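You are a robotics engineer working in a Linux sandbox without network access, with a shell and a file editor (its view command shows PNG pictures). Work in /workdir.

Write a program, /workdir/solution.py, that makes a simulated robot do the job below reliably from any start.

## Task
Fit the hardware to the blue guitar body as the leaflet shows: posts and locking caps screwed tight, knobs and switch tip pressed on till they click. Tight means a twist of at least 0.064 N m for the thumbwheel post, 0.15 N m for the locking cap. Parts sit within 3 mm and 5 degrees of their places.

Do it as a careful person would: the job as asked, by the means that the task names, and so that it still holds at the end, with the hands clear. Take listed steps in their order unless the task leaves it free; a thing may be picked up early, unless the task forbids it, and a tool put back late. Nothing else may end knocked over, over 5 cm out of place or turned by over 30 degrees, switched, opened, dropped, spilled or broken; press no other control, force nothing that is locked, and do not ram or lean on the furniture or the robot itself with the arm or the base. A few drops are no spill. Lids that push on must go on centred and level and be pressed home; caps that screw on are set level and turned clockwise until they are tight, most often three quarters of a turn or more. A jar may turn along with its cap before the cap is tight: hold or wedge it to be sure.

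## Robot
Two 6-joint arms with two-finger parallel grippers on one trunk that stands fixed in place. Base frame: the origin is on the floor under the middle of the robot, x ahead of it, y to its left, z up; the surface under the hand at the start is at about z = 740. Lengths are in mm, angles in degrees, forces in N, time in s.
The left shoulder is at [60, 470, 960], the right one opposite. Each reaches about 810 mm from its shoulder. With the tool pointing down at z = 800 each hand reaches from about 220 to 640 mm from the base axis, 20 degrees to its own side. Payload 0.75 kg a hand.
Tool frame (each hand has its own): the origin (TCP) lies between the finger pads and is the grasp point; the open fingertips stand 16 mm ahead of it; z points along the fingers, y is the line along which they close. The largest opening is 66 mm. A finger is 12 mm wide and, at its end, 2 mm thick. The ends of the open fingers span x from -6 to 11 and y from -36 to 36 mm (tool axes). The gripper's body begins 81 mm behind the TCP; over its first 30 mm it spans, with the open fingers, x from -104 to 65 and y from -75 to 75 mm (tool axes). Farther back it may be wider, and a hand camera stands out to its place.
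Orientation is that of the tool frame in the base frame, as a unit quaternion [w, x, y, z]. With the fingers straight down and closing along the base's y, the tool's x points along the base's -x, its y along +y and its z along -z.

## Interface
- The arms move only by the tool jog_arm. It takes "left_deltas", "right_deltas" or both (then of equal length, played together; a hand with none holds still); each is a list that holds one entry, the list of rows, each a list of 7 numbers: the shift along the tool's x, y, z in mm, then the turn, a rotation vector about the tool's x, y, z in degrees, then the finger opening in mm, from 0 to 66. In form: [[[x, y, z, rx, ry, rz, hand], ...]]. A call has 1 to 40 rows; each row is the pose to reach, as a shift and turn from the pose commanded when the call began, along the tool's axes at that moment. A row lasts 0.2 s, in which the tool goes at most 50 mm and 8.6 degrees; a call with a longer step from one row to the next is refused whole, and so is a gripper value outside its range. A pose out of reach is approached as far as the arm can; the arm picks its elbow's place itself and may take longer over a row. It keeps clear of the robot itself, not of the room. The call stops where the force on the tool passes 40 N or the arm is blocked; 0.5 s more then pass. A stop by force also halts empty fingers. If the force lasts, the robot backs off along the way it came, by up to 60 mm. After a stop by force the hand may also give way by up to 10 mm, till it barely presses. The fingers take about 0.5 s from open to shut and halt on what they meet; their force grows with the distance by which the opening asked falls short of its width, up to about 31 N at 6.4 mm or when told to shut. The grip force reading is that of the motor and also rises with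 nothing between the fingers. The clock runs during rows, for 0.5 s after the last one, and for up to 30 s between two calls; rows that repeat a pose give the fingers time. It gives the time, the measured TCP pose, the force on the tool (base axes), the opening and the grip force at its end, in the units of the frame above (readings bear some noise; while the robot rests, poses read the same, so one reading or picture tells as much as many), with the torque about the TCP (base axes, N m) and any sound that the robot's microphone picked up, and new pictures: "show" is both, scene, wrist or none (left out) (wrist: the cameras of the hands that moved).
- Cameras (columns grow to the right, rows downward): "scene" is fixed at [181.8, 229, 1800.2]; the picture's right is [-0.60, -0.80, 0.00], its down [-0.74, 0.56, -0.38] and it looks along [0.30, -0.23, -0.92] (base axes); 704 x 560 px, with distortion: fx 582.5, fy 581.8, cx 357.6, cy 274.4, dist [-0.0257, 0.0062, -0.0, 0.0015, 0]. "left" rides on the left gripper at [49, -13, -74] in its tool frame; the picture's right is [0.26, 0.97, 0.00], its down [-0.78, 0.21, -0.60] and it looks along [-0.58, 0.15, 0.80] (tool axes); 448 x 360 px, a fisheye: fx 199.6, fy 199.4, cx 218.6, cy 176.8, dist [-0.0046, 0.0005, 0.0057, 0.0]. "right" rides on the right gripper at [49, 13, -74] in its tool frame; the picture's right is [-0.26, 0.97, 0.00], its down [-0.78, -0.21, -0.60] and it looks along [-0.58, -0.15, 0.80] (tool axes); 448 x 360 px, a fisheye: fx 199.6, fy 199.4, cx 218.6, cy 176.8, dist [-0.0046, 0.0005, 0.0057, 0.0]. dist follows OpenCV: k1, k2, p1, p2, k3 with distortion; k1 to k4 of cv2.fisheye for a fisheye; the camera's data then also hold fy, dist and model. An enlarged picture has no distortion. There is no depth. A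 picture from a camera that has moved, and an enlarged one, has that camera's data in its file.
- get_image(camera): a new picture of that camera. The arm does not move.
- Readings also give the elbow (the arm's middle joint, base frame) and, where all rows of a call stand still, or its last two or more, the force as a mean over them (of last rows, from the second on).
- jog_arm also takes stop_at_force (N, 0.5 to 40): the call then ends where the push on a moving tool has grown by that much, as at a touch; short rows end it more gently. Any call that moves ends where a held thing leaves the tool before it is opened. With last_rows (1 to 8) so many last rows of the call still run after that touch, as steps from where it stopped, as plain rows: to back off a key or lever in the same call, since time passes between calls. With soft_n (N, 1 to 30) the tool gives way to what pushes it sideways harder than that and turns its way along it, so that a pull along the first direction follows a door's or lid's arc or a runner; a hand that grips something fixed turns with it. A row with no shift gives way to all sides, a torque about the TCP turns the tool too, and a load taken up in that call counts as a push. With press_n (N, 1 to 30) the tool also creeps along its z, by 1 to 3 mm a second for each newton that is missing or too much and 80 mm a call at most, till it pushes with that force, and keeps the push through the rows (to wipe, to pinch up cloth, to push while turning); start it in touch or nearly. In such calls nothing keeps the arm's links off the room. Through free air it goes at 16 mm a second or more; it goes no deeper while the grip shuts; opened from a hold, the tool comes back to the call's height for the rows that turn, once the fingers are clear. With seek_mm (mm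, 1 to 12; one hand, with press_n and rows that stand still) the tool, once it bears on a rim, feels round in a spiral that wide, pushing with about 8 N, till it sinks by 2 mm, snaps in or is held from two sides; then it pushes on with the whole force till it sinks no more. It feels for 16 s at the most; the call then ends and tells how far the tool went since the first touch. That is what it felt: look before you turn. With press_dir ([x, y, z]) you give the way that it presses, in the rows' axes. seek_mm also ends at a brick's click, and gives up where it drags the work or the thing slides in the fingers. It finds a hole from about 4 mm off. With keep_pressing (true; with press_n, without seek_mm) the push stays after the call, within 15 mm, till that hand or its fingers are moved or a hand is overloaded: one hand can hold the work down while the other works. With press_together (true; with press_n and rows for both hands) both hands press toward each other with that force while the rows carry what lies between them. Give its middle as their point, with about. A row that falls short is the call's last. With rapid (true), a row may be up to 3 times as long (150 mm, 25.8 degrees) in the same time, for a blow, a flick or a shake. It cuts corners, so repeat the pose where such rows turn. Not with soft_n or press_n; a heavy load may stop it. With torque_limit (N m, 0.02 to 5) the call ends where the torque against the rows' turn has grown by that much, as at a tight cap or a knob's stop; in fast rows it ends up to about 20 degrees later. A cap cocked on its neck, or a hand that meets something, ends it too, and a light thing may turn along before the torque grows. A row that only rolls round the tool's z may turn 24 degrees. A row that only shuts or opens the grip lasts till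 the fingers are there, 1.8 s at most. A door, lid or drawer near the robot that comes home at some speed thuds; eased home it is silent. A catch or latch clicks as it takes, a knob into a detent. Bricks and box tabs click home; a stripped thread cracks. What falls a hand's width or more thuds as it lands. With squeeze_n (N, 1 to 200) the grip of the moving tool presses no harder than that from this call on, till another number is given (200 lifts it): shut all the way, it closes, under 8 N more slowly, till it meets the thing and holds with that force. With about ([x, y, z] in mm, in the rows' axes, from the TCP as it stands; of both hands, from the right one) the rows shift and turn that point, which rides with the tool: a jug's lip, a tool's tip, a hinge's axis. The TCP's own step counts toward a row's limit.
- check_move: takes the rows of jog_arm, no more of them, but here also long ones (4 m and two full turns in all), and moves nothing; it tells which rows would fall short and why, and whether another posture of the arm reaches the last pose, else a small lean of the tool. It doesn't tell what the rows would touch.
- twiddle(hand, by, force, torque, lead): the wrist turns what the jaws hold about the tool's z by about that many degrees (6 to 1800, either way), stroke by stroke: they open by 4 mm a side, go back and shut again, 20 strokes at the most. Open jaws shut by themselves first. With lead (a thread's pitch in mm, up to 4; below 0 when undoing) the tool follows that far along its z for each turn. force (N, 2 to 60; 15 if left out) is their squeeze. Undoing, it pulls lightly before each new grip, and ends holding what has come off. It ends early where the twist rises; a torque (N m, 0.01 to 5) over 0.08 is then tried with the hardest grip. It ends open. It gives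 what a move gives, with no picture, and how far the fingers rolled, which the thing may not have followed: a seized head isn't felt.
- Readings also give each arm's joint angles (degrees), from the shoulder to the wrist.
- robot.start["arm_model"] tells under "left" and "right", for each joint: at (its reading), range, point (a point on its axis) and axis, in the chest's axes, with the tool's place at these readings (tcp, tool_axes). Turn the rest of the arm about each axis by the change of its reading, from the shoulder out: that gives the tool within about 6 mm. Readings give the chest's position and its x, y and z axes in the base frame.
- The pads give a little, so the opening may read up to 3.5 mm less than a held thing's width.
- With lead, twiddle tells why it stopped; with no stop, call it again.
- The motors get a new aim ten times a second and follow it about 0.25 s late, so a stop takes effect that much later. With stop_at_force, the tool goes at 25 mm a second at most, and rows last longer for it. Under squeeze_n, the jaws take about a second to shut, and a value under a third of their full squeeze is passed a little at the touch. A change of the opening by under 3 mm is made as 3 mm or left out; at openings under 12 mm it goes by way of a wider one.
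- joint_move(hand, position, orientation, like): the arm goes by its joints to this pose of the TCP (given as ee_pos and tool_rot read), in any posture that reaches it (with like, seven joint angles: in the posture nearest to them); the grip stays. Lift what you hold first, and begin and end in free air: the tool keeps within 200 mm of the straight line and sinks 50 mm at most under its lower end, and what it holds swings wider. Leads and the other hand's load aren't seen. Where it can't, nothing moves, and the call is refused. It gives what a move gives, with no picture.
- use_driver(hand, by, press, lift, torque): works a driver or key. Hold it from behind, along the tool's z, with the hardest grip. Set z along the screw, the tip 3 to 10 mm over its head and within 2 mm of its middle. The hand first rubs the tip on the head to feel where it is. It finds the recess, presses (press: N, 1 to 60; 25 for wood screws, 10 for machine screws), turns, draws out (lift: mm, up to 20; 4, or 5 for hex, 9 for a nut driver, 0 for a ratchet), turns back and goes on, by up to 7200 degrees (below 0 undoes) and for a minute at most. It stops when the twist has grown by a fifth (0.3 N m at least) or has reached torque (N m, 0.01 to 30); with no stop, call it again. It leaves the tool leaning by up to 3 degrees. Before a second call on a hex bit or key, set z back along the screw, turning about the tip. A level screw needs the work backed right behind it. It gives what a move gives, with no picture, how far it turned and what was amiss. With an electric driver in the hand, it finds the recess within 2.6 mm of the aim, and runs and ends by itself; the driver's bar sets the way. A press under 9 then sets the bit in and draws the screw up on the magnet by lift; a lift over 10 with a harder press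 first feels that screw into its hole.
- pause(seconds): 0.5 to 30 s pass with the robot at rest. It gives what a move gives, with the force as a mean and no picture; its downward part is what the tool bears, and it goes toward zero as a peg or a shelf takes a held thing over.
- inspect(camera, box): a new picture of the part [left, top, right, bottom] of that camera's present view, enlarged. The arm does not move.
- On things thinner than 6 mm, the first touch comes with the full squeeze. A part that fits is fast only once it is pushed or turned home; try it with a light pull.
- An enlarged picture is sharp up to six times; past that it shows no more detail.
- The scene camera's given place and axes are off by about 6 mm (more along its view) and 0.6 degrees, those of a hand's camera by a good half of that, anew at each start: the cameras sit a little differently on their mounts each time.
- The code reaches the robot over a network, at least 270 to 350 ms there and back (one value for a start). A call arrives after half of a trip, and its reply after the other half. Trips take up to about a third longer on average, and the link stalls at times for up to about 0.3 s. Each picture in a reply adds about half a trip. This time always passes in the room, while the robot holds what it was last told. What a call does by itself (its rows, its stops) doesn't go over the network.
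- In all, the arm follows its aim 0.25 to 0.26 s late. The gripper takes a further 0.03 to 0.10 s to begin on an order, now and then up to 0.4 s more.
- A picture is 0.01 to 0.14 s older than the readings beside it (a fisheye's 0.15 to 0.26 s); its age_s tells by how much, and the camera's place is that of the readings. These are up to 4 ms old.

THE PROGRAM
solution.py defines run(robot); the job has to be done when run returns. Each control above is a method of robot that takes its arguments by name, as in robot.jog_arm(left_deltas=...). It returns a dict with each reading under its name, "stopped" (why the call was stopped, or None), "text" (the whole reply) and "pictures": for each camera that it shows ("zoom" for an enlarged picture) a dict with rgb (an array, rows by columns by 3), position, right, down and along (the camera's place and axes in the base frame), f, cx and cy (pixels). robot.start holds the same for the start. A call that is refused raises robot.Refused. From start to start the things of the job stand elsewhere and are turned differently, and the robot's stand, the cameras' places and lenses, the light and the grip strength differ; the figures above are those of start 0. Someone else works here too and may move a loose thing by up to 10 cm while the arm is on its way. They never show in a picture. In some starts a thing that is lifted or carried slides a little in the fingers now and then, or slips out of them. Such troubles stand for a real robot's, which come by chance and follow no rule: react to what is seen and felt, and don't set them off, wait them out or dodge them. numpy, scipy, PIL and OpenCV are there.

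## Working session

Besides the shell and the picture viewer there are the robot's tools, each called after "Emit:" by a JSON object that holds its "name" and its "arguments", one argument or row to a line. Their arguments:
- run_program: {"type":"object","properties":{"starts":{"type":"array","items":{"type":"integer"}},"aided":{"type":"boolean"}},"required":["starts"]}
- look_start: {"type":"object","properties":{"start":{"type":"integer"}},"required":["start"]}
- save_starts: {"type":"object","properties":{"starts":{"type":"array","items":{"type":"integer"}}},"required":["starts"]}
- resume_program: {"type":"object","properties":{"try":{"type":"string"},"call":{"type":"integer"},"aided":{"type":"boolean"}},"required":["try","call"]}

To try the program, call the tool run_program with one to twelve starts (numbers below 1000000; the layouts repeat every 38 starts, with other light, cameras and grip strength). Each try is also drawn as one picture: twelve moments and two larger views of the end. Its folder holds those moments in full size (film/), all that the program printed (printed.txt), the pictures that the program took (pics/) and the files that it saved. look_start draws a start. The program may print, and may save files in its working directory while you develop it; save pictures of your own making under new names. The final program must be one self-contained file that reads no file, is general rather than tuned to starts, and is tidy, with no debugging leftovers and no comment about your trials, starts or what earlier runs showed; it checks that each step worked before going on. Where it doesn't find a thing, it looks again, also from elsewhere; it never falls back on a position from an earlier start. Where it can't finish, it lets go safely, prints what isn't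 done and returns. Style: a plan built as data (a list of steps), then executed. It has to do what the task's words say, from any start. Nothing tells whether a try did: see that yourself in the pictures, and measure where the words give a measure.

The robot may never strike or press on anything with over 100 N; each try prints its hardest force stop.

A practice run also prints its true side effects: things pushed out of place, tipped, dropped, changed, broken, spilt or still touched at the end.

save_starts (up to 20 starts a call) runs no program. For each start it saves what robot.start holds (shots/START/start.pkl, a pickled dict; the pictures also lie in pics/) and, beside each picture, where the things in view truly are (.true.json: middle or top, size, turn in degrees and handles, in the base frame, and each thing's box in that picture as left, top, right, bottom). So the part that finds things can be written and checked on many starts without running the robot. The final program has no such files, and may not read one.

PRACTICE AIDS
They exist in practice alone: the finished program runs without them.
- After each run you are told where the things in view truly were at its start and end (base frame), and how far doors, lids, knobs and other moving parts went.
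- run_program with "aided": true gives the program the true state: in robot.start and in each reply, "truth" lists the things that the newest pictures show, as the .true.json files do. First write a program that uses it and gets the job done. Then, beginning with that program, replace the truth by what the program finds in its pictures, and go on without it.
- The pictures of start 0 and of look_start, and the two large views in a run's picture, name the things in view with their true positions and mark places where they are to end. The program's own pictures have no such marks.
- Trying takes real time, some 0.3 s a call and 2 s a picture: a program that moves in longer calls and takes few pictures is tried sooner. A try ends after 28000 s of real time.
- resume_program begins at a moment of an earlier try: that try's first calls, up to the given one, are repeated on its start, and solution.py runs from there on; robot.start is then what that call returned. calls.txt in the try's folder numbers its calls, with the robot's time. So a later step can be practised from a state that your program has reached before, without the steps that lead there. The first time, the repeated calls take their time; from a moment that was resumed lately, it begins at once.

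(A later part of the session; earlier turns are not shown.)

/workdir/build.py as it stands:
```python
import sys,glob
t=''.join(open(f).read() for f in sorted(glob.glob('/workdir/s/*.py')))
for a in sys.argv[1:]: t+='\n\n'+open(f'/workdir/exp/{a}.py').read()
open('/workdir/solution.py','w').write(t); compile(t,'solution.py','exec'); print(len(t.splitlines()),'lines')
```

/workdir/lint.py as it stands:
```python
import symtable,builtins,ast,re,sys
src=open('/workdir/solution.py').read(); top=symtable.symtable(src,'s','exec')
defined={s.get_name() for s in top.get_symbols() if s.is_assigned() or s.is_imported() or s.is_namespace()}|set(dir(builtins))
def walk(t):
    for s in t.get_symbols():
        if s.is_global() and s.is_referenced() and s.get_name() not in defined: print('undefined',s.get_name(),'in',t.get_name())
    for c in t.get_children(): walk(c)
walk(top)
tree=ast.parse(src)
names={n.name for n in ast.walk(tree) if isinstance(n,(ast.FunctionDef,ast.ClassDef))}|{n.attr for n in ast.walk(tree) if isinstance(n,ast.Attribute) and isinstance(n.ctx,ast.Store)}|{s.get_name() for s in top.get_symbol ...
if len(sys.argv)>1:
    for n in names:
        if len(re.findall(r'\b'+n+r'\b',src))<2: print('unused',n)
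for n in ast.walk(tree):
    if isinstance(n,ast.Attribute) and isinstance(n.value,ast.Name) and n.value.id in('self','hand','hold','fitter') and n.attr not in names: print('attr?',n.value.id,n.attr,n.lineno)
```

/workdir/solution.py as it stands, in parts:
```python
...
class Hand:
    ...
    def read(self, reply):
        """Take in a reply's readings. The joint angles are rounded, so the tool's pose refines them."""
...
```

```bash
cd /workdir && ls && wc -l s/*.py solution.py && cat exp/x5.py && cat exp/rec.py
```

```text
all.pkl
b1.py
b2.py
b3.py
b4.py
b5.py
b6.py
b7.py
bl.py
bm.pkl
bm.py
bn.pkl
bn.py
build.py
cal.pkl
cal2.pkl
close.pkl
d.py
dev.py
e1.py
e2.py
ed.py
exp
fail1.pkl
fail2.pkl
g1.py
g10.py
g11.py
g12.py
g13.py
g14.py
g15.py
g16.py
g17.py
g18.py
g19.py
g2.py
g20.py
g21.py
g3.py
g4.py
g5.py
g6.py
g7.py
g8.py
g9.py
h1.py
h2.py
h3.py
h4.py
h5.py
h6.py
h7.py
h8.py
k1.py
k10.py
k2.py
k3.py
k4.py
k5.py
k6.py
k7.py
k8.py
k9.py
lg.py
lint.py
m1.py
m1.txt
m2.py
m2.txt
m3.py
m4.py
mkdata.py
mock.py
off.py
offs.pkl
outline.txt
outline0.npy
outline1.npy
outline2.npy
p1.py
pics
rp.py
runs
s
s_before10
s_before11
s_before9
sh.py
shots
sk.py
solution.py
src
st.py
start0
t1.py
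t2.py
t2.txt
t3.py
tb.py
v1.py
v2.py
v3.py
v4.py
v5.py
v6.py
v7.py
views.pkl
    97 s/a_geometry.py
    97 s/b_shapes.py
   142 s/c_catalogue.py
   139 s/d_view.py
   121 s/e_bench.py
   297 s/e_find.py
   126 s/f_kinematics.py
   261 s/g_hand.py
    79 s/h_bench.py
   221 s/i_plan.py
   232 s/j_look.py
   505 s/k_work.py
  2441 solution.py
  4758 total
LIMIT = 3400
NEEDS = {2: [0], 3: [1], 6: [4, 5], **{k: [6] for k in range(7, 13)}, 14: [13], 15: [13]}
_carry, _advance, FAILED = Fitter.carry_out, Fitter.advance, set()
def carry_out(self, step):
    k = next(i for i, p in enumerate(PLAN) if p is step); t = Rec.t
    if FAILED & set(NEEDS.get(k, [])): return FAILED.add(k)
    say('STEP', k, step.name, 'known', ''.join(sorted(p.kind.name.split()[-1][0] for p in self.bench.loose)))
    lenses = [h.lens for h in self.hands]
    for h in self.hands: h.lens.slope = h.lens.rgb = None; h.reply = {**h.reply, 'pictures': {}}
    checkpoint(self, k)
    try: _carry(self, step); say('DONE', k, '%.0f s' % (Rec.t - t))
    except Trouble as e: print('FAILED', k, e); FAILED.add(k); self.empty_hands(); self.bench.mate(None)
def advance(self, *a):
    if Rec.t > LIMIT: raise RuntimeError('late')
    return _advance(self, *a)
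Fitter.carry_out, Fitter.advance, ATTEMPTS = carry_out, advance, 10
_run = run
def run(robot):
    robot = Rec(robot); t0 = time.process_time()
    try: _run(robot)
    except Exception: say(traceback.format_exc()); _print(traceback.format_exc()[-200:])
    say('END cpu', time.process_time() - t0)
import pickle, time, os, sys, traceback
np.set_printoptions(precision=2, suppress=True, linewidth=200)
class Rec:
    n = 0; t = 0.0; truth = None
    def __init__(s, robot, first=0):
        s.robot = robot; s.start = robot.start; s.Refused = robot.Refused; Rec.n = first
        s.f = open('log.pkl', 'wb') if type(robot).__name__ != 'Replay' else None
        s.keep('start', {}, robot.start)
    def keep(s, name, k, r):
        Rec.t = r.get('time', Rec.t); Rec.truth = r.get('truth', Rec.truth)
        if s.f:
            r = dict(r); r['pictures'] = {c: {**p, 'rgb': None} for c, p in r.get('pictures', {}).items()}
            pickle.dump((Rec.n, name, k, r), s.f); s.f.flush()
    def __getattr__(s, name):
        def call(**k):
            r = getattr(s.robot, name)(**k); Rec.n += 1; s.keep(name, k, r)
            if r.get('stopped'): say('STOPPED', r['stopped'])
            for line in r.get('text', '').splitlines():
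                if 'sound' in line or 'heard' in line or 'click' in line: say('SOUND', line)
            return r
        return call
def say(*a):
    with open('dev.txt', 'a') as f: print('[%d %.0f]' % (Rec.n, Rec.t), *a, file=f)
def which(robot):
    for s in range(20):
        st = pickle.load(open(f'/workdir/shots/{s}/start.pkl', 'rb'))
        if np.allclose(st['pictures']['scene']['position'], robot.start['pictures']['scene']['position'], atol=.5): return s
class _P(pickle.Pickler):
    def persistent_id(s, o):
        if isinstance(o, Rec): return 'robot'
        if isinstance(o, (type, Kind, Shape)):
            for k, v in globals().items():
                if v is o: return k
def checkpoint(fitter, tag):
    with open(f'state_{Rec.n}_{tag}.pkl', 'wb') as f: _P(f).dump(fitter)
def restore(path, robot):
    class U(pickle.Unpickler):
        def persistent_load(s, k): return robot if k == 'robot' else globals()[k]
    return U(open(path, 'rb')).load()
def brief(p): return '%s %s t%.0f h%.0f sc%.2f' % (p.kind.name, middle_of(p).round(1), angle_between(p.pose[:3, 2], Z), bearing(p.pose[:3, 0 if abs(p.pose[2, 2]) > .9 else 2]), p.score)
def wrap(owner, name, after=None, before=None):
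    space = owner if isinstance(owner, dict) else None
    f = space[name] if space else getattr(owner, name)
    def g(*a, **k):
        b = before(*a, **k) if before else None
        r = f(*a, **k)
        if after: after(r, b, *a, **k)
        return r
    space.__setitem__(name, g) if space else setattr(owner, name, g)
G = globals(); LAST = {'fits': []}
wrap(G, 'fit', lambda r, b, *a, **k: (LAST.update(fit=r, views=a[0]), LAST['fits'].append(r), LAST['fits'].__delitem__(slice(1, -12))))
wrap(G, 'find_parts', lambda r, b, *a, **k: [say('  found', brief(p)) for p in r])
wrap(G, 'find_leaflet', lambda r, b, *a: say('leaflet', r[0][:2, 3], bearing(r[0][:, 0]).round(), round(r[1], 2)))
def lean(T): return '%.0f' % (angle_between(T[:3, 2], -Z) * np.sign(T[2, 0] * -1 + 1e-9))
wrap(G, 'plan', lambda r, b, p, *a: say('plan', brief(p), 'NONE') if r is None else say('plan', brief(p), 'w', r.width, r.hand.side, 'final' if r.final else 'via %s' % brief(p._replace(pose=r.target)), 'lean', lean(r.source @ r.grasp), lean(r.target @ r.grasp), 'tips', apply(r.grasp, PINCH), 'open', r.opening))
wrap(G, 'best_stroke', lambda r, b, *a: say('stroke', r[0].side, 5 * len(r[1]) - 5, 'lean', lean(r[1][0]), 'tips', apply(r[1][0], PINCH)))
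wrap(Lookout, 'calibrate', lambda r, b, s, h: say('calibrated', h.side, len(r), h.model.errors, 'tint %.2f' % h.tint))
wrap(Lookout, 'look_again', lambda r, b, s, h, p: say('  again', brief(r[0]), middle_of(r[0]) - middle_of(p)))
for _n in ('measure',):
    wrap(Hold, _n, lambda r, b, s, *a, n=_n: say(' ', n, *np.round(a, 1), change_to(s.seat, b), 'sc %.2f last %.2f' % (LAST['fits'][0].score, LAST['fits'][-1].score), 'y %.2f' % apply(s.seat, s.kind.middle)[1], 'w', s.hand.width), lambda s, *a: (LAST.update(fits=[]), s.seat)[1])
wrap(Fitter, 'sight_body', lambda r, b, s, h, st, *a: say('  body', change_to(r @ st.place(0), st.place(0)), 'sc %.2f seen %.0f' % (LAST['fits'][0].score, LAST['fits'][0].seen)), lambda *a: LAST.update(fits=[]))
wrap(Fitter, 'sight_mate', lambda r, b, s, h, st, sh, *a: say('  mate', change_to(r @ st.place(0), sh @ st.place(0)), 'sc %.2f seen %.0f' % (LAST['fit'].score, LAST['fit'].seen)))
wrap(Fitter, 'examine', lambda r, b, s, st: say('  examine', st.name, change_to(r.pose, st.place(0)), 'sc %.2f views %d' % (r.score, len(LAST['views'])), 'BEARS' if st.bears(r, st.seat) else 'PERCHED'))
wrap(Fitter, 'sight_place', lambda r, b, s, st: say('  sighted', s.out[0].side, 'slant %.0f bearing %.0f dist %.0f' % (angle_between(r.eye - st.place(st.seat)[:3, 3], Z), bearing(r.eye - st.place(0)[:3, 3]), norm(r.eye - st.place(st.seat)[:3, 3]))))
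wrap(Twist, 'stroke', lambda r, b, s, most, **k: (setattr(s, 'last', k), say('  turn %.0f' % (s.turned - b[0]), 'STOP' if r else '', 'wary' if 'torque_limit' in k else '', 'MISS' * (s.misses > b[1]), 'of %.0f' % most, k.get('torque_limit', ''))), lambda s, *a, **k: (s.turned, s.misses))
wrap(Twist, 'withdraw', None, lambda s, **k: (not k and s.last == {} and s.strokes < 60 and s.tools is not None and getattr(s, 'sense', 1)) and say('  CHECK', s.stroke(25, torque_limit=0.15 if s.squeeze > 100 else 0.1)))
wrap(Fitter, 'tighten', lambda r, b, s, *a: say('  twisted', r))
wrap(Fitter, 'reframe', lambda r, b, s, c: say('  REFRAME', change_to(c, np.eye(4))))
wrap(Lookout, 'study', lambda r, b, s, k, p, reach: say('  study', k.name, p, reach, '->', r and brief(r), LAST.pop('tri', '')))
wrap(G, 'triangulated', lambda r, b, g, v: LAST.setdefault('tri', []).append(r and '%s %.2f>%.2f' % (r.kind.name, g[0].score, r.score)))
wrap(Fitter, 'sinks_in', lambda r, b, s, hold, st, mouth: say('  sinks', r, change_to(hold.pose, mouth)))
wrap(Hand, 'settle', lambda r, b, h, T, point=PINCH, *a, **k: say('  settle', b[0], '->', apply(h.tool, point) - apply(T, point), change_to(h.tool, T)[3:], Rec.n - b[1], 'calls'), lambda h, T, point=PINCH, *a, **k: (apply(h.tool, point) - apply(T, point), Rec.n))
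wrap(Hand, 'sink', lambda r, b, h, d, p: say('  sink %.1f' % d, b, '->', apply(h.tool, p), 'F', h.reply[h.side + '_ft_force']), lambda h, d, p: apply(h.tool, p))
wrap(Fitter, 'insert', lambda r, b, s, hold, st, mouth, sh: say('  inserted', change_to(hold.pose, sh @ mouth), 'z %.1f' % hold.height))
wrap(Hand, 'push', lambda r, b, h, F, p, q: say('  push', F[-1], h.joints - q, apply(h.tool, p), 'F', h.reply.get(h.side + '_mean force'), h.clicked))
wrap(Hold, 'lower', lambda r, b, s, level: say('  lowered %.1f' % level, s.pose[:3, 3], 'F', s.hand.reply[s.hand.side + '_ft_force']))
wrap(Lookout, 'hunt', lambda r, b, s, k, *p: say('  hunted', k.name, len(s.bench.of_kind(k))))
wrap(G, 'best_press', lambda r, b, *a: say('press', r[0].side, 'lean', lean(r[1])))
def near(name): return [t[1:] for t in truths(name) if abs(t[1][1] + 50) < 190 and t[1][2] > 775]
_print = print
def print(*a, **k): _print(*a, **k); k or say('PRINT', *a)
def truths(name=None):
    return [(t['name'], t['centre'], t.get('tilt'), t.get('yaw')) for t in (Rec.truth or []) if name is None or name in t['name']]
def _name(o): return next((k for k, v in G.items() if v is o), None)
def _fit(r, b, views, shape, start, *a, **k):
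    who = sys._getframe(2).f_code.co_name
    who = who if who != 'g' else sys._getframe(3).f_code.co_name
    if who not in ('refine', 'calibrate', 'borne_out', 'loose_guesses') and sys._getframe(3).f_code.co_name != 'borne_out' and not hasattr(G.get('ROBOT'), 'replay_only'):
        name = next((_name(k) + '.shape' for k in KINDS if k.shape is shape), None) or _name(shape) or next(('PLAN[%d].mate[0]' % i for i, s in enumerate(PLAN) if s.mate[0] is shape), '?')
        with open('fits.pkl', 'ab') as f: pickle.dump((Rec.n, who, name, start, a, tuple(r)), f)
wrap(G, 'fit', _fit)
def _place(v, b, s, st):
    with open('places.pkl', 'ab') as f: pickle.dump((Rec.n, next(i for i, p in enumerate(PLAN) if p.name == st.name), v.camera), f)
wrap(Fitter, 'sight_place', _place)
def _view(v, b, h, picture, screens):
    with open('seen.pkl', 'ab') as f:
        pickle.dump((Rec.n, h.side, v.camera, v.tool, v.tint, h.width, h.opening, [(next((_name(k) + '.screen' for k in KINDS if k.screen is sh), None) or _name(sh), T, m) for sh, T, m in screens], len(v.rgb)), f)
wrap(Hand, 'view_of', _view)
```

```bash
cd /workdir && cat s/k_work.py
```

```text
# ------------------------------------------------------------------- holding

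FULL_SQUEEZE = 200


class Hold:
    """A part in a hand's fingers. Its seat is its pose in the tool's frame."""

    def __init__(self, hand, kind, seat):
        self.hand, self.kind, self.seat, self.width = hand, kind, seat, hand.width

    @property
    def pose(self):
        return self.hand.tool @ self.seat

    @property
    def height(self):
        return self.pose[2, 3]

    @property
    def screen(self):
        return self.kind.screen, self.pose, 1

    @property
    def grasp(self):
        return Grasps(inverse(self.seat)[None], np.array([self.width + 1]), np.zeros(1))

    def tool_for(self, place):
        return place @ inverse(self.seat)

    def turned_from(self, seat):
        return norm(change_to(self.seat, seat)[3:])

    def view(self):
        return self.hand.zoom(ball(apply(self.pose, self.kind.middle), self.kind.radius + 8), detail=8)

    def slips(self, pivot):
        """The poses that the part may have come to by sliding or turning, or have if it is the other way up."""
        kind, place, (step, far) = self.kind, self.pose, (5, 3) if self.kind.large else (3.5, 2)
        changes = [(x * step, 0, z * step, 0, 0, 0) for x in range(-3, 4) for z in range(-2, 3) if 0 < np.hypot(x, z) <= far]
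        changes += [(0, 0, 0, 0, angle, 0) for angle in (15, -15)]
        places = [pivot @ moved(np.eye(4), change) @ inverse(pivot) @ place for change in np.array(changes)]
        waist = Z * (kind.grips[0].low + kind.grips[0].high) / 2
        return places + [place @ moved_about(np.eye(4), waist, np.r_[0, 0, 0, 180 * Y])] * kind.round

    def measure(self, level=None):
        """Take the seat from a picture. If the underside rests on a level, that settles the part's distance."""
        view, shape, middle = self.view(), self.kind.shape, self.kind.middle
        place, pivot, scale = self.pose, view.tool @ pose(PINCH), scale_at(view, self.pose[:3, 3])
        same, *others = [fit([view], shape, start, spread_about(pivot, start, [1.5, 0.2, 1, 2, 4, 2]), 2.5 * scale)
                         for start in [place, *self.slips(pivot)]]
        other = best_of(found._replace(score=found.score * min(found.seen / (0.9 * same.seen + 1e-6), 1) - 0.05
                                       - 0.006 * norm(apply(found.pose, middle) - apply(place, middle))) for found in others)
        best = best_of([same, other])
        if level is not None:
            resting = fit([view], shape, slid(place, view, level - place[2, 3]), [1, 1, 0.1, 1.5, 1.5, 1.5], 1.5 * scale)
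            best = resting if resting.score > max(0.45, other.score - 0.05) else best
        self.seat = inverse(view.tool) @ best.pose

    def facing(self, place, obstacles):
        """Of the poses in which the part lies as in this one, the easiest for the hand; None if there is none."""
        station = Station(self.kind, place, [self.hand], self.grasp, watched=True, slack=15).check(obstacles)
        return station.best()[0] if np.isfinite(station.costs.min()) else None

    def land(self, place, height, overshoot, within):
        """Bring the part down on a place from a height, by the shoulder alone."""
        hand, point, level = self.hand, self.seat[:3, 3], place[2, 3]
        hand.settle(self.tool_for(pose(-height * hand.dip(point)) @ place), point, within)
        hand.sink(self.height - level + overshoot, point)
        if self.height > level + 0.5:
            hand.sink(self.height - level + overshoot + 1, point)

    def lower(self, level):
        """Lower the part straight to a level, or until something stops it."""
        hand, before = self.hand, np.inf
        entry = raised(hand.tool, -self.height)
        while level + 0.5 < self.height < before - 1:
            before = self.height
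            hand.move(*hand.line_to(raised(entry, max(level - 2, before - 7))), speed=0.3, free=False)

    def let_go(self, rise):
        hand, tool = self.hand, self.hand.tool
        hand.hold = None
        hand.move(*hand.line_to(lifted(tool, rise)), speed=0.6, grip=opening_for(self.width + 1))


class Twist:
    """A hand that turns a round part on its place, stroke by stroke: clockwise, or with a sense of -1 back."""

    def __init__(self, fitter, part, step, sense):
        self.hand, tools = best_stroke(step.kind, step.place(step.home), fitter.hands, fitter.bench.obstacles(part))
        self.sight = lambda: fitter.sight_body(self.hand, step, [(step.kind.screen, part.pose, 2)]) @ tools[::sense]
        self.width, self.squeeze, self.turned, self.strokes, self.misses = step.kind.grips[0].width, step.squeeze, 0, 0, 0
        fitter.travel(self.hand, raised(tools[::sense][0], 16), opening=45)
        self.engage()

    def engage(self):
        """Lower the open fingers around the part."""
        hand, self.tools = self.hand, self.sight()
        hand.move(*hand.line_to(lifted(self.tools[0], 12)), grip=opening_for(self.width))
        hand.move(*hand.line_to(self.tools[0]), speed=0.4)

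    def withdraw(self, **options):
        self.hand.move(*self.hand.line_to(lifted(self.hand.tool, 18)), speed=0.6, **options)

    def stroke(self, most, **options):
        """Grip, turn by at most so much, let go and come back. Tells whether the twist stopped the wrist."""
        hand, self.strokes = self.hand, self.strokes + 1
        if self.strokes % 4 == 0:
            self.tools = self.sight()
        tools = self.tools[:int(most / 5) + 1]
        hand.settle(tools[0], within=(1.3, 1.2, 4))
        start = hand.tool
        stopped = not hand.move(*map(hand.within_reach, tools[1:]), free=False, grip=0, squeeze_n=self.squeeze, **options)
        angle = norm(change_to(hand.tool, start)[3:])
        self.turned += max(angle, 5)
        if abs(hand.width + 1 - self.width) > 4:
            self.misses += 1
            self.withdraw(grip=opening_for(hand.width + 1))
            if self.misses > 2:
                raise Trouble('the fingers keep coming off it')
            hand.move(*hand.line_to(raised(tools[0], 16)), opening=45)
            self.engage()
            return False
        back = [raised(tool, 3) for tool in tools[min(int(angle / 5), len(tools) - 2):0:-1]] + [tools[0]]
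        hand.move(*map(hand.within_reach, back), grip=opening_for(self.width))
        self.misses = max(self.misses - 0.5, 0)
        return stopped


# ------------------------------------------------------------------- fitting

ATTEMPTS, HOPS = 16, 16
THREAD, SHORT = 1450, 25      # about how far the posts and caps turn until they are home, and a short stroke
PLANAR = np.array([1, 1, 0, 0, 0, 1 / 3])     # how the body may slide and turn on the mat
ASIDE = unit((-0.89, 0, -0.45))        # across the camera's line of sight to the fingertips, in the tool's frame


class Fitter(Lookout):
    """Takes parts from the bench to their places."""

    origin = spot = np.zeros(3)          # where the part in work set out from, and where it last was

    def carry_out(self, step):
        """Fit a part, with as many set-downs and new tries as that takes."""
        part, failures, self.looks = None, 0, []
        for _ in range(ATTEMPTS):
            part = part or self.choose(step, failures)
            self.origin = self.spot = middle_of(part)
            try:
                if step.bears(part, step.seat):
                    if step.fasten(self, part, step):
                        self.bench.mate(None)
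                        self.bench.fitted.append(Found(step.kind, step.place(step.home), 1))
                        return
                    part = self.examine(step)
                part = self.advance(part, step)
            except Trouble as trouble:
                print(f'{step.name}: {trouble}; looking again')
                self.empty_hands()
                part, failures = self.track_down(step), failures + 1
        raise Trouble(f'{ATTEMPTS} attempts were not enough')

    def empty_hands(self):
        """Put down whatever is still held, right where it is."""
        for hold in [hand.hold for hand in self.hands if hand.hold]:
            with contextlib.suppress(Trouble):
                hold.lower(TABLE - 30)
            hold.let_go(28)

    def choose(self, step, failures):
        """The nearest and best seen loose part for a step, or after failures each of the others in turn."""
        grounds = sorted(HUNTING_GROUNDS, key=lambda point: norm(point - self.spot[:2]))
        for afresh in (False, True):
            if not self.bench.of_kind(step.kind):
                self.hunt(step.kind, grounds, afresh)
        parts = sorted(self.bench.of_kind(step.kind), key=lambda part: norm(middle_of(part)[:2] - step.at) - 500 * part.score)
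        if not parts:
            raise Trouble(f'no {step.kind.name} is to be seen')
        return parts[failures % len(parts)]

    def track_down(self, step):
        """Look for a part that went astray: on its place if it was near there, and back along its way."""
        if norm(self.spot[:2] - step.at) < 30 + step.kind.radius:
            with contextlib.suppress(Trouble):
                return self.examine(step)
            with contextlib.suppress(Trouble):
                if (part := self.study(step.kind, apply(step.place(step.mouth), step.kind.middle), 35)) and part.kind is step.kind:
                    return part
        self.hunt(step.kind, np.linspace(self.spot, self.origin, int(norm(self.spot - self.origin) / 120) + 2))
        return None

    def advance(self, part, step):
        """Take a part one leg of its way. Gives it as it lies afterwards."""
        kind, transfer = part.kind, plan(part, step.place(step.seat), self.hands, self.bench.obstacles(part))
        if transfer is None:
            self.bench.forget(part)
            raise Trouble('no grasp takes it to its place')
        hand, tool = transfer.hand, transfer.source @ transfer.grasp
        self.travel(hand, lifted(tool, 28), opening=max(transfer.opening, 36))
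        if part.mated:
            found, tool = part, self.sight_body(hand, step, [(kind.screen, part.pose, 2)]) @ tool
        else:
            found, view = self.look_again(hand, part)
            place = nearest_alike(kind, found.pose, part.pose)
            if angle_between(place[:3, 2], part.pose[:3, 2]) > 8 or norm(change_to(place, part.pose)[3:]) > 10:
                return found
            expected = pose(part.pose[:3, 3], place[:3, :3]) if norm(middle_of(found) - middle_of(part)) < 5 else place
            tool = fit([view], kind.shape, place, [1.2, 1.2, 0.7, 0.5, 0.5, 3], 5, expected).pose @ inverse(part.pose) @ tool
        self.bench.forget(found)
        try:
            hold = self.pick(kind, transfer, tool)
            if not transfer.final:
                return self.set_down(hold, transfer.target @ transfer.grasp)
            self.put_on(hold, step)
        except Trouble as trouble:
            self.spot = apply(hand.tool, PINCH)
            if not hand.hold:
                raise
            print(f'{step.name}: {trouble}; setting it aside')
            return self.set_aside(hand.hold)
        return self.examine(step)

    def pick(self, kind, transfer, tool):
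        """Take up a part from a tool pose."""
        for hand in self.hands:
            hand.clicked = False
        hand = transfer.hand
        hand.move(*hand.line_to(lifted(tool, 14)), opening=transfer.opening)
        hand.move(*hand.line_to(tool), speed=0.4)
        hand.settle(tool)
        hand.grip(0, squeeze_n=FULL_SQUEEZE)
        seat = pose((apply(inverse(hand.tool), apply(tool, PINCH)) - PINCH) * [1, 0, 1]) @ inverse(transfer.grasp)
        hand.hold = hold = Hold(hand, kind, seat)
        if abs(hand.width + 1 - transfer.width) > 4 or hand.width < 0.8:
            hold.let_go(25)
            raise Trouble('the fingers did not get hold of it')
        hand.move(*hand.line_to(raised(hand.tool, 25)), speed=0.6)
        hold.measure()
        return hold

    def set_down(self, hold, tool):
        """Put a held part down from about this tool pose. Gives it as it lies then."""
        hand, kind = hold.hand, hold.kind
        tool = raised(tool, rise_to_rest(kind, tool @ hold.seat))
        self.travel(hand, raised(tool, 14))
        hand.move(*hand.line_to(raised(tool, 2)), speed=0.4)
        hand.sink(hand.tool[2, 3] - tool[2, 3] + 2.5, hold.seat[:3, 3])
        place = hold.pose
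        hold.let_go(28)
        return self.look_again(hand, Found(kind, place, 0))[0]

    def set_aside(self, hold):
        """Put a held part down where that is easiest with the grasp that it has."""
        obstacles = self.bench.obstacles()
        stations = resting_stations(hold.kind, hold.kind.steady_rests, obstacles, [hold.hand], hold.grasp)
        stations = [station for station in stations if np.isfinite(station.check(obstacles).costs.min())]
        if not stations:
            raise Trouble('there is no place to set it down')
        place = min(stations, key=lambda station: station.costs.min()).best()[0]
        self.spot = place[:3, 3]
        return self.set_down(hold, hold.tool_for(place))

    def sight_body(self, hand, step, screens=()):
        """How the body is shifted as the hand's camera sees it, which makes up for the arm's errors.

        If the body itself has slid on the mat, the frame goes along with it.
        """
        def match(start, slide, reach):
            spread = spread_about(pose(view.eye), np.eye(4), [1, 1, 1, 0.2, 0.2, 0.2]) + np.diag(slide * PLANAR) ** 2
            return fit([view], LANDMARKS, start, spread, reach)

        view = hand.zoom(ball(step.place(0)[:3, 3], 110), [*screens, *self.bench.screens()])
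        found = match(np.eye(4), 1, 9)
        if found.score < 0.65:
            wide = best_of(match(pose((x, y, 0)), 8, 24) for x, y in itertools.product((0, 12, -12), repeat=2))
            found = wide if wide.score > found.score + 0.05 else found
        slide = change_to(found.pose, np.eye(4)) * (PLANAR > 0)
        if found.score > 0.55 and norm(slide[PLANAR > 0] / PLANAR[PLANAR > 0]) > 4:
            self.reframe(inverse(moved(np.eye(4), slide)))
            return inverse(moved(np.eye(4), slide)) @ found.pose
        return found.pose if found.score > 0.4 else np.eye(4)

    def reframe(self, change):
        """Carry the hands and what lies beside the body over into a changed frame."""
        for model in [hand.model for hand in self.hands]:
            model.nominal = pose(-model.errors[model.SHIFT]) @ change @ model.shoulder
        self.bench.loose = [part if GROUND.at(middle_of(part)) > MAT / 2 else part._replace(pose=change @ part.pose)
                            for part in self.bench.loose]
        self.bench.leaflet = change @ self.bench.leaflet

    def sight_mate(self, hand, step, shift, screens):
        """The shift, as the thing that a step's part goes on bears it out."""
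        shape, nominal, single = step.mate
        view = hand.zoom(apply(nominal, shape.points * 1.3), [*screens, *self.bench.screens(single)], detail=6)
        found = fit([view], shape, shift @ nominal, [0.5, 0.5, 0.15, 0.1, 0.1, 0.5], 1.2 * scale_at(view, nominal[:3, 3]))
        return found.pose @ inverse(nominal) if found.seen > 12 and found.score > 0.3 else shift

    def put_on(self, hold, step):
        """Take a held part to its place, put it on and let go."""
        hand = hold.hand
        for _ in range(2):
            place = hold.facing(step.place(step.seat), self.bench.obstacles())
            if place is None:
                raise Trouble('it cannot be put on as it is held')
            mouth, before = raised(place, step.mouth - step.seat), hold.seat
            self.travel(hand, self.hover(step, hold.tool_for(mouth)))
            hold.measure()
            if hold.turned_from(before) < 8:
                break
        else:
            raise Trouble('it keeps turning in the fingers')
        shift = self.sight_mate(hand, step, self.sight_body(hand, step, [hold.screen]), [hold.screen])
        self.insert(hold, step, mouth, shift)
        self.spot = hold.pose[:3, 3]
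        hold.let_go(14)
        self.bench.mate(Found(step.kind, step.place(step.seat), 1, True))

    def hover(self, step, tool):
        """A pose above and beside a tool pose at the mouth, from which the camera sees past the part."""
        aside, height = tool[:3, :3] @ ASIDE, max(14, 30 - step.mouth)
        return pose(Z * height + aside * [1, 1, 0] * max(min(step.kind.radius, 26) + 4 - height * aside[2], 0)) @ tool

    def insert(self, hold, step, mouth, shift):
        """Lower a part onto its mate. Each landing on the rim rules out a patch of where the opening may be.

        A small part first touches the rim on purpose, which tells how far it is from the camera.
        """
        hand, level, seat = hold.hand, (shift @ mouth)[2, 3], hold.seat
        offsets = np.mgrid[-2:2:41j, -2:2:41j, 0:1].reshape(3, -1).T
        odds = np.exp(-0.5 * (norm(offsets, axis=1) / 0.45) ** 2)
        first = hold.tool_for(shift @ mouth @ pose(Y * step.rim))
        hand.move(*hand.line_to(raised(first, 14))[:-1], hand.within_reach(raised(first, 4)), speed=0.4)
        if step.rim:
            hold.land(shift @ mouth @ pose(Y * step.rim), 4, 6.5, (0.6, 1.5, 3))
            hold.measure(level if hold.height > level - 4.5 else hold.height)
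            shift = self.sight_mate(hand, step, shift, [hold.screen])
        for _ in range(HOPS):
            if hold.height < level - 1:
                hand.move(*hand.line_to(raised(hand.tool, level - hold.height + 2)), speed=0.3, free=False)
            if hold.turned_from(seat) > 15:
                break
            best = offsets[cv2.GaussianBlur(odds.reshape(41, 41), (0, 0), 10 * step.play).argmax()]
            hold.land(pose(best) @ shift @ mouth, 2.5, 4.5, (step.play, 1.2, min(60 * step.play / step.kind.radius, 1.5)))
            if hold.height < level - 0.6 and self.sinks_in(hold, step, shift @ mouth):
                return
            hold.measure(level if hold.height > level - (0.3 if step.rim else 2) else hold.height)
            shift = self.sight_mate(hand, step, shift, [hold.screen])
            tried = (hold.pose - shift @ mouth)[:3, 3] * [1, 1, 0]
            odds *= 1 - 0.85 * ramp(abs(offsets - tried).max(axis=1), step.play + 0.2, step.play - 0.1)
        hand.move(*hand.line_to(raised(hand.tool, level - hold.height + 15)), speed=0.5)
        raise Trouble('it does not go in')

    def sinks_in(self, hold, step, mouth):
        """Take a part on down from the mouth. Tells whether it went in."""
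        depth = step.mouth - step.seat
        if step.snug:
            hold.hand.bear_down((6, 10, 14, 18, 22), hold.seat[:3, 3], depth + 2)
        else:
            hold.lower(mouth[2, 3] - depth)
        way = (hold.pose - mouth)[:3, 3]
        return hold.hand.clicked or (-way[2] > (2 if step.snug else 0.6 * depth)
                                     and norm(way[:2]) < np.clip(0.45 * step.kind.radius, 3.5, 7))

    def sight_place(self, step):
        """A slanting view of a step's place, its camera set right by the body's landmarks."""
        kind, place = step.kind, step.place(step.seat)
        hand = self.look_at(apply(place, kind.middle), 125 + kind.radius / 2, 48)
        shift = self.sight_body(hand, step, [(kind.screen, place, 3)])
        view = hand.zoom(ball(apply(shift @ place, kind.middle), kind.radius + 14),
                         [(BODY_BLOCK, np.eye(4), 0), *self.bench.screens()], detail=6)
        view.camera = inverse(shift) @ view.camera
        return view

    def examine(self, step):
        """See how a part sits on its place, from up to three sides if it does not sit well. Gives the part."""
        kind, views = step.kind, []
        levels = np.linspace(step.home, step.mouth, int(step.mouth - step.home) // 3 + 2)
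        starts = [step.place(level) for level in levels]
        slants = [moved(step.place((step.seat + step.mouth) / 2), np.r_[0, 0, 0, side * axis * 10])
                  for axis in (X, Y) for side in (1, -1)]
        while len(views) < 3:
            views.append(self.sight_place(step))
            reach = 2 * scale_at(views[0], starts[0][:3, 3])
            fits = [fit(views, kind.shape, start, [0.4, 0.4, 1.5, 1.5, 1.5, 1], reach) for start in starts]
            if len(views) == 3:
                fits += [fit(views, kind.shape, start, [2, 2, 2, 6, 6, 3], 2 * reach) for start in starts[-1:] + slants]
            best = max(fits, key=lambda found: found.score - 0.005 * abs(found.pose[2, 3] - step.seat))
            part = Found(kind, best.pose, best.score, True)
            if part.score > 0.45 and step.bears(part, step.seat):
                break
        if self.bench.mate(part if part.score > 0.4 else None) is None:
            raise Trouble('it is not on its place')
        return part

    # The ways to fasten a part that sits on its mate. Each tells whether it is fast.

    def lay(self, part, step):
        return True

    def press(self, part, step):
        """Press a part on with the shut fingertips until it clicks."""
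        for aside in (0 * X, 0 * X, X, -X):
            if any(hand.clicked for hand in self.hands):
                break
            part = self.examine(step) if aside.any() else part
            top = apply(part.pose, 2 * step.kind.middle)
            hand, tool = best_press(top, self.hands, self.bench.obstacles(part), self.idle())
            tip = apply(inverse(tool), top)
            self.travel(hand, raised(tool, 14), opening=45)
            touch = self.sight_body(hand, step, [(step.kind.screen, part.pose, 2)]) @ tool @ pose(2 * aside)
            hand.move(*hand.line_to(pose(-3 * hand.dip(tip)) @ touch), speed=0.4, grip=0, squeeze_n=FULL_SQUEEZE)
            hand.settle(pose(-3 * hand.dip(tip)) @ touch, tip, (0.6, 1.5, 5))
            hand.sink(8, tip)
            hand.bear_down((13, 18, 23, 28), tip, part.pose[2, 3] - step.home + 4)
            hand.move(*hand.line_to(raised(hand.tool, 14)), speed=0.6)
        return any(hand.clicked for hand in self.hands)

    def screw(self, part, step):
        """Screw a part home and tight. If that fails, undo it so that it can be set anew."""
        for _ in range(3):
            if self.tighten(part, step):
                return True
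            part = self.examine(step)
        twist = Twist(self, part, step, -1)
        while twist.turned < 1.2 * THREAD:
            twist.stroke(180)
        twist.withdraw()
        return False

    def tighten(self, part, step):
        """Turn a part until its twist keeps stopping the wrist and then, if it is home, until the fingers slip.

        Near the thread's end the strokes are short, since fingers that slip for long work their way off.
        """
        twist, stops, home = Twist(self, part, step, 1), 0, step.bears(part, step.home)
        while twist.turned < 1.4 * THREAD and stops < 3:
            stopped = twist.stroke(SHORT if stops else max(0.93 * THREAD - twist.turned, SHORT), torque_limit=0.08)
            stops = stops + 1 if stopped else max(stops - 0.5, 0)
        if home := home or (stops >= 3 and twist.turned > 0.8 * THREAD):
            for _ in range(3):
                twist.stroke(SHORT)
        twist.withdraw()
        return home


# ------------------------------------------------------------------- the plan

class Step(namedtuple('Step', 'kind at mouth seat home play rim mate fasten squeeze snug', defaults=[FULL_SQUEEZE, False])):
    """A part and its place.

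    mouth, seat, home: the heights of its underside where it meets its mate, is let go, and is fastened.
    play: how far off it may be and still go in. rim: how far off it lands squarely on the rim.
    mate: what it goes on. squeeze: the grip for turning it. snug: whether it has to be pushed on while held.
    """

    @property
    def name(self):
        return f'{self.kind.name} at ({self.at[0]:g}, {self.at[1]:g})'

    def place(self, level):
        return pose((*self.at, level))

    def bears(self, part, level):
        """Whether a part sits squarely on this place, at the level or below."""
        slack = self.mouth - self.seat if self.snug else 2.4
        return (part.mated and part.pose[2, 3] < level + slack and norm(part.pose[:2, 3] - self.at) < 2.5
                and angle_between(part.pose[:3, 2], Z) < (4 if self.kind.large else 6))


def on(shape, at, level=0, pair=False):
    """A mate: its shape, its pose, and the shape of which it may be a pair."""
    return joined((shape, 0, [(43, 0), (-43, 0)])) if pair else shape, pose((*at, level)), shape


PLAN = [
    Step(BLACK_PICKUP, CAVITIES[0], 0, -16, -16, 0.4, 0, on(CAVITY, CAVITIES[0]), Fitter.lay),
    Step(CREAM_PICKUP, CAVITIES[1], 0, -16, -16, 0.4, 0, on(CAVITY, CAVITIES[1]), Fitter.lay),
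    Step(RING, CAVITIES[0], 10, 0, 0, 0.4, 0, on(BLACK_PICKUP.shape, CAVITIES[0], -16), Fitter.lay),
    Step(RING, CAVITIES[1], 10, 0, 0, 0.4, 0, on(CREAM_PICKUP.shape, CAVITIES[1], -16), Fitter.lay),
    *[Step(POST, at, 0.15, -6.2, -9.7, 0.5, 5, on(BUSHING, at), Fitter.screw, squeeze=24) for at in BUSHINGS],
    Step(BRIDGE, (0, 44), 17.3, 6.2, 6.2, 0.5, 0, on(POST.shape, (0, 44), -9.7, pair=True), Fitter.lay),
    *[Step(SADDLE, (x, 44), 18, 14, 14, 0.3, 5.5, on(BRIDGE.shape, (0, 44), 6.2), Fitter.lay) for x in POCKETS[::-1]],
    Step(TAILPIECE, (0, 92), 22.6, 2, 2, 0.4, 0, on(STUD, (0, 92), pair=True), Fitter.lay),
    *[Step(CAP, at, 22.6, 19.3, 14.8, 0.5, 6.5, on(STUD, at), Fitter.screw) for at in STUDS],
    *[Step(KNOB, at, 15.4, 4.7, 2.3, 0.6, 0, on(POT, at), Fitter.press) for at in POTS],
    Step(TIP, SWITCH, 15, 4.8, 4.8, 0.6, 3, on(LEVER, SWITCH), Fitter.press, snug=True),
]


def run(robot):
    fitter, remaining = Fitter(robot), list(PLAN)
    try:
        fitter.prepare()
        while remaining:
            fitter.carry_out(remaining[0])
            remaining.pop(0)
    except Trouble as trouble:
        print(f'Stopped: {trouble}. Not done: ' + ', '.join(step.name for step in remaining))
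    with contextlib.suppress(Trouble):
        fitter.empty_hands()
        for hand in list(fitter.out):
            fitter.park(hand)
```

```bash
cd /workdir && python3 build.py rec x5 && python3 lint.py; python3 -c "import ast;ast.parse(open('solution.py').read())" && wc -l solution.py
```

```text
2441 lines
attr? self STIFFNESS 1266
attr? self snug 2280
attr? self SIZE 486
attr? self SPREAD 968
attr? self MOUNT 976
attr? self OFFSET 979
attr? self SPREAD 1005
attr? self SPREAD 1012
attr? self mouth 2280
attr? self SPREAD 967
attr? self SHIFT 972
attr? self FLEX 979
attr? self OFFSET 995
attr? self CORNER 499
attr? self CORNER 490
attr? self SIZE 500
attr? self SIZE 500
attr? self OFFSET 990
2441 solution.py
```

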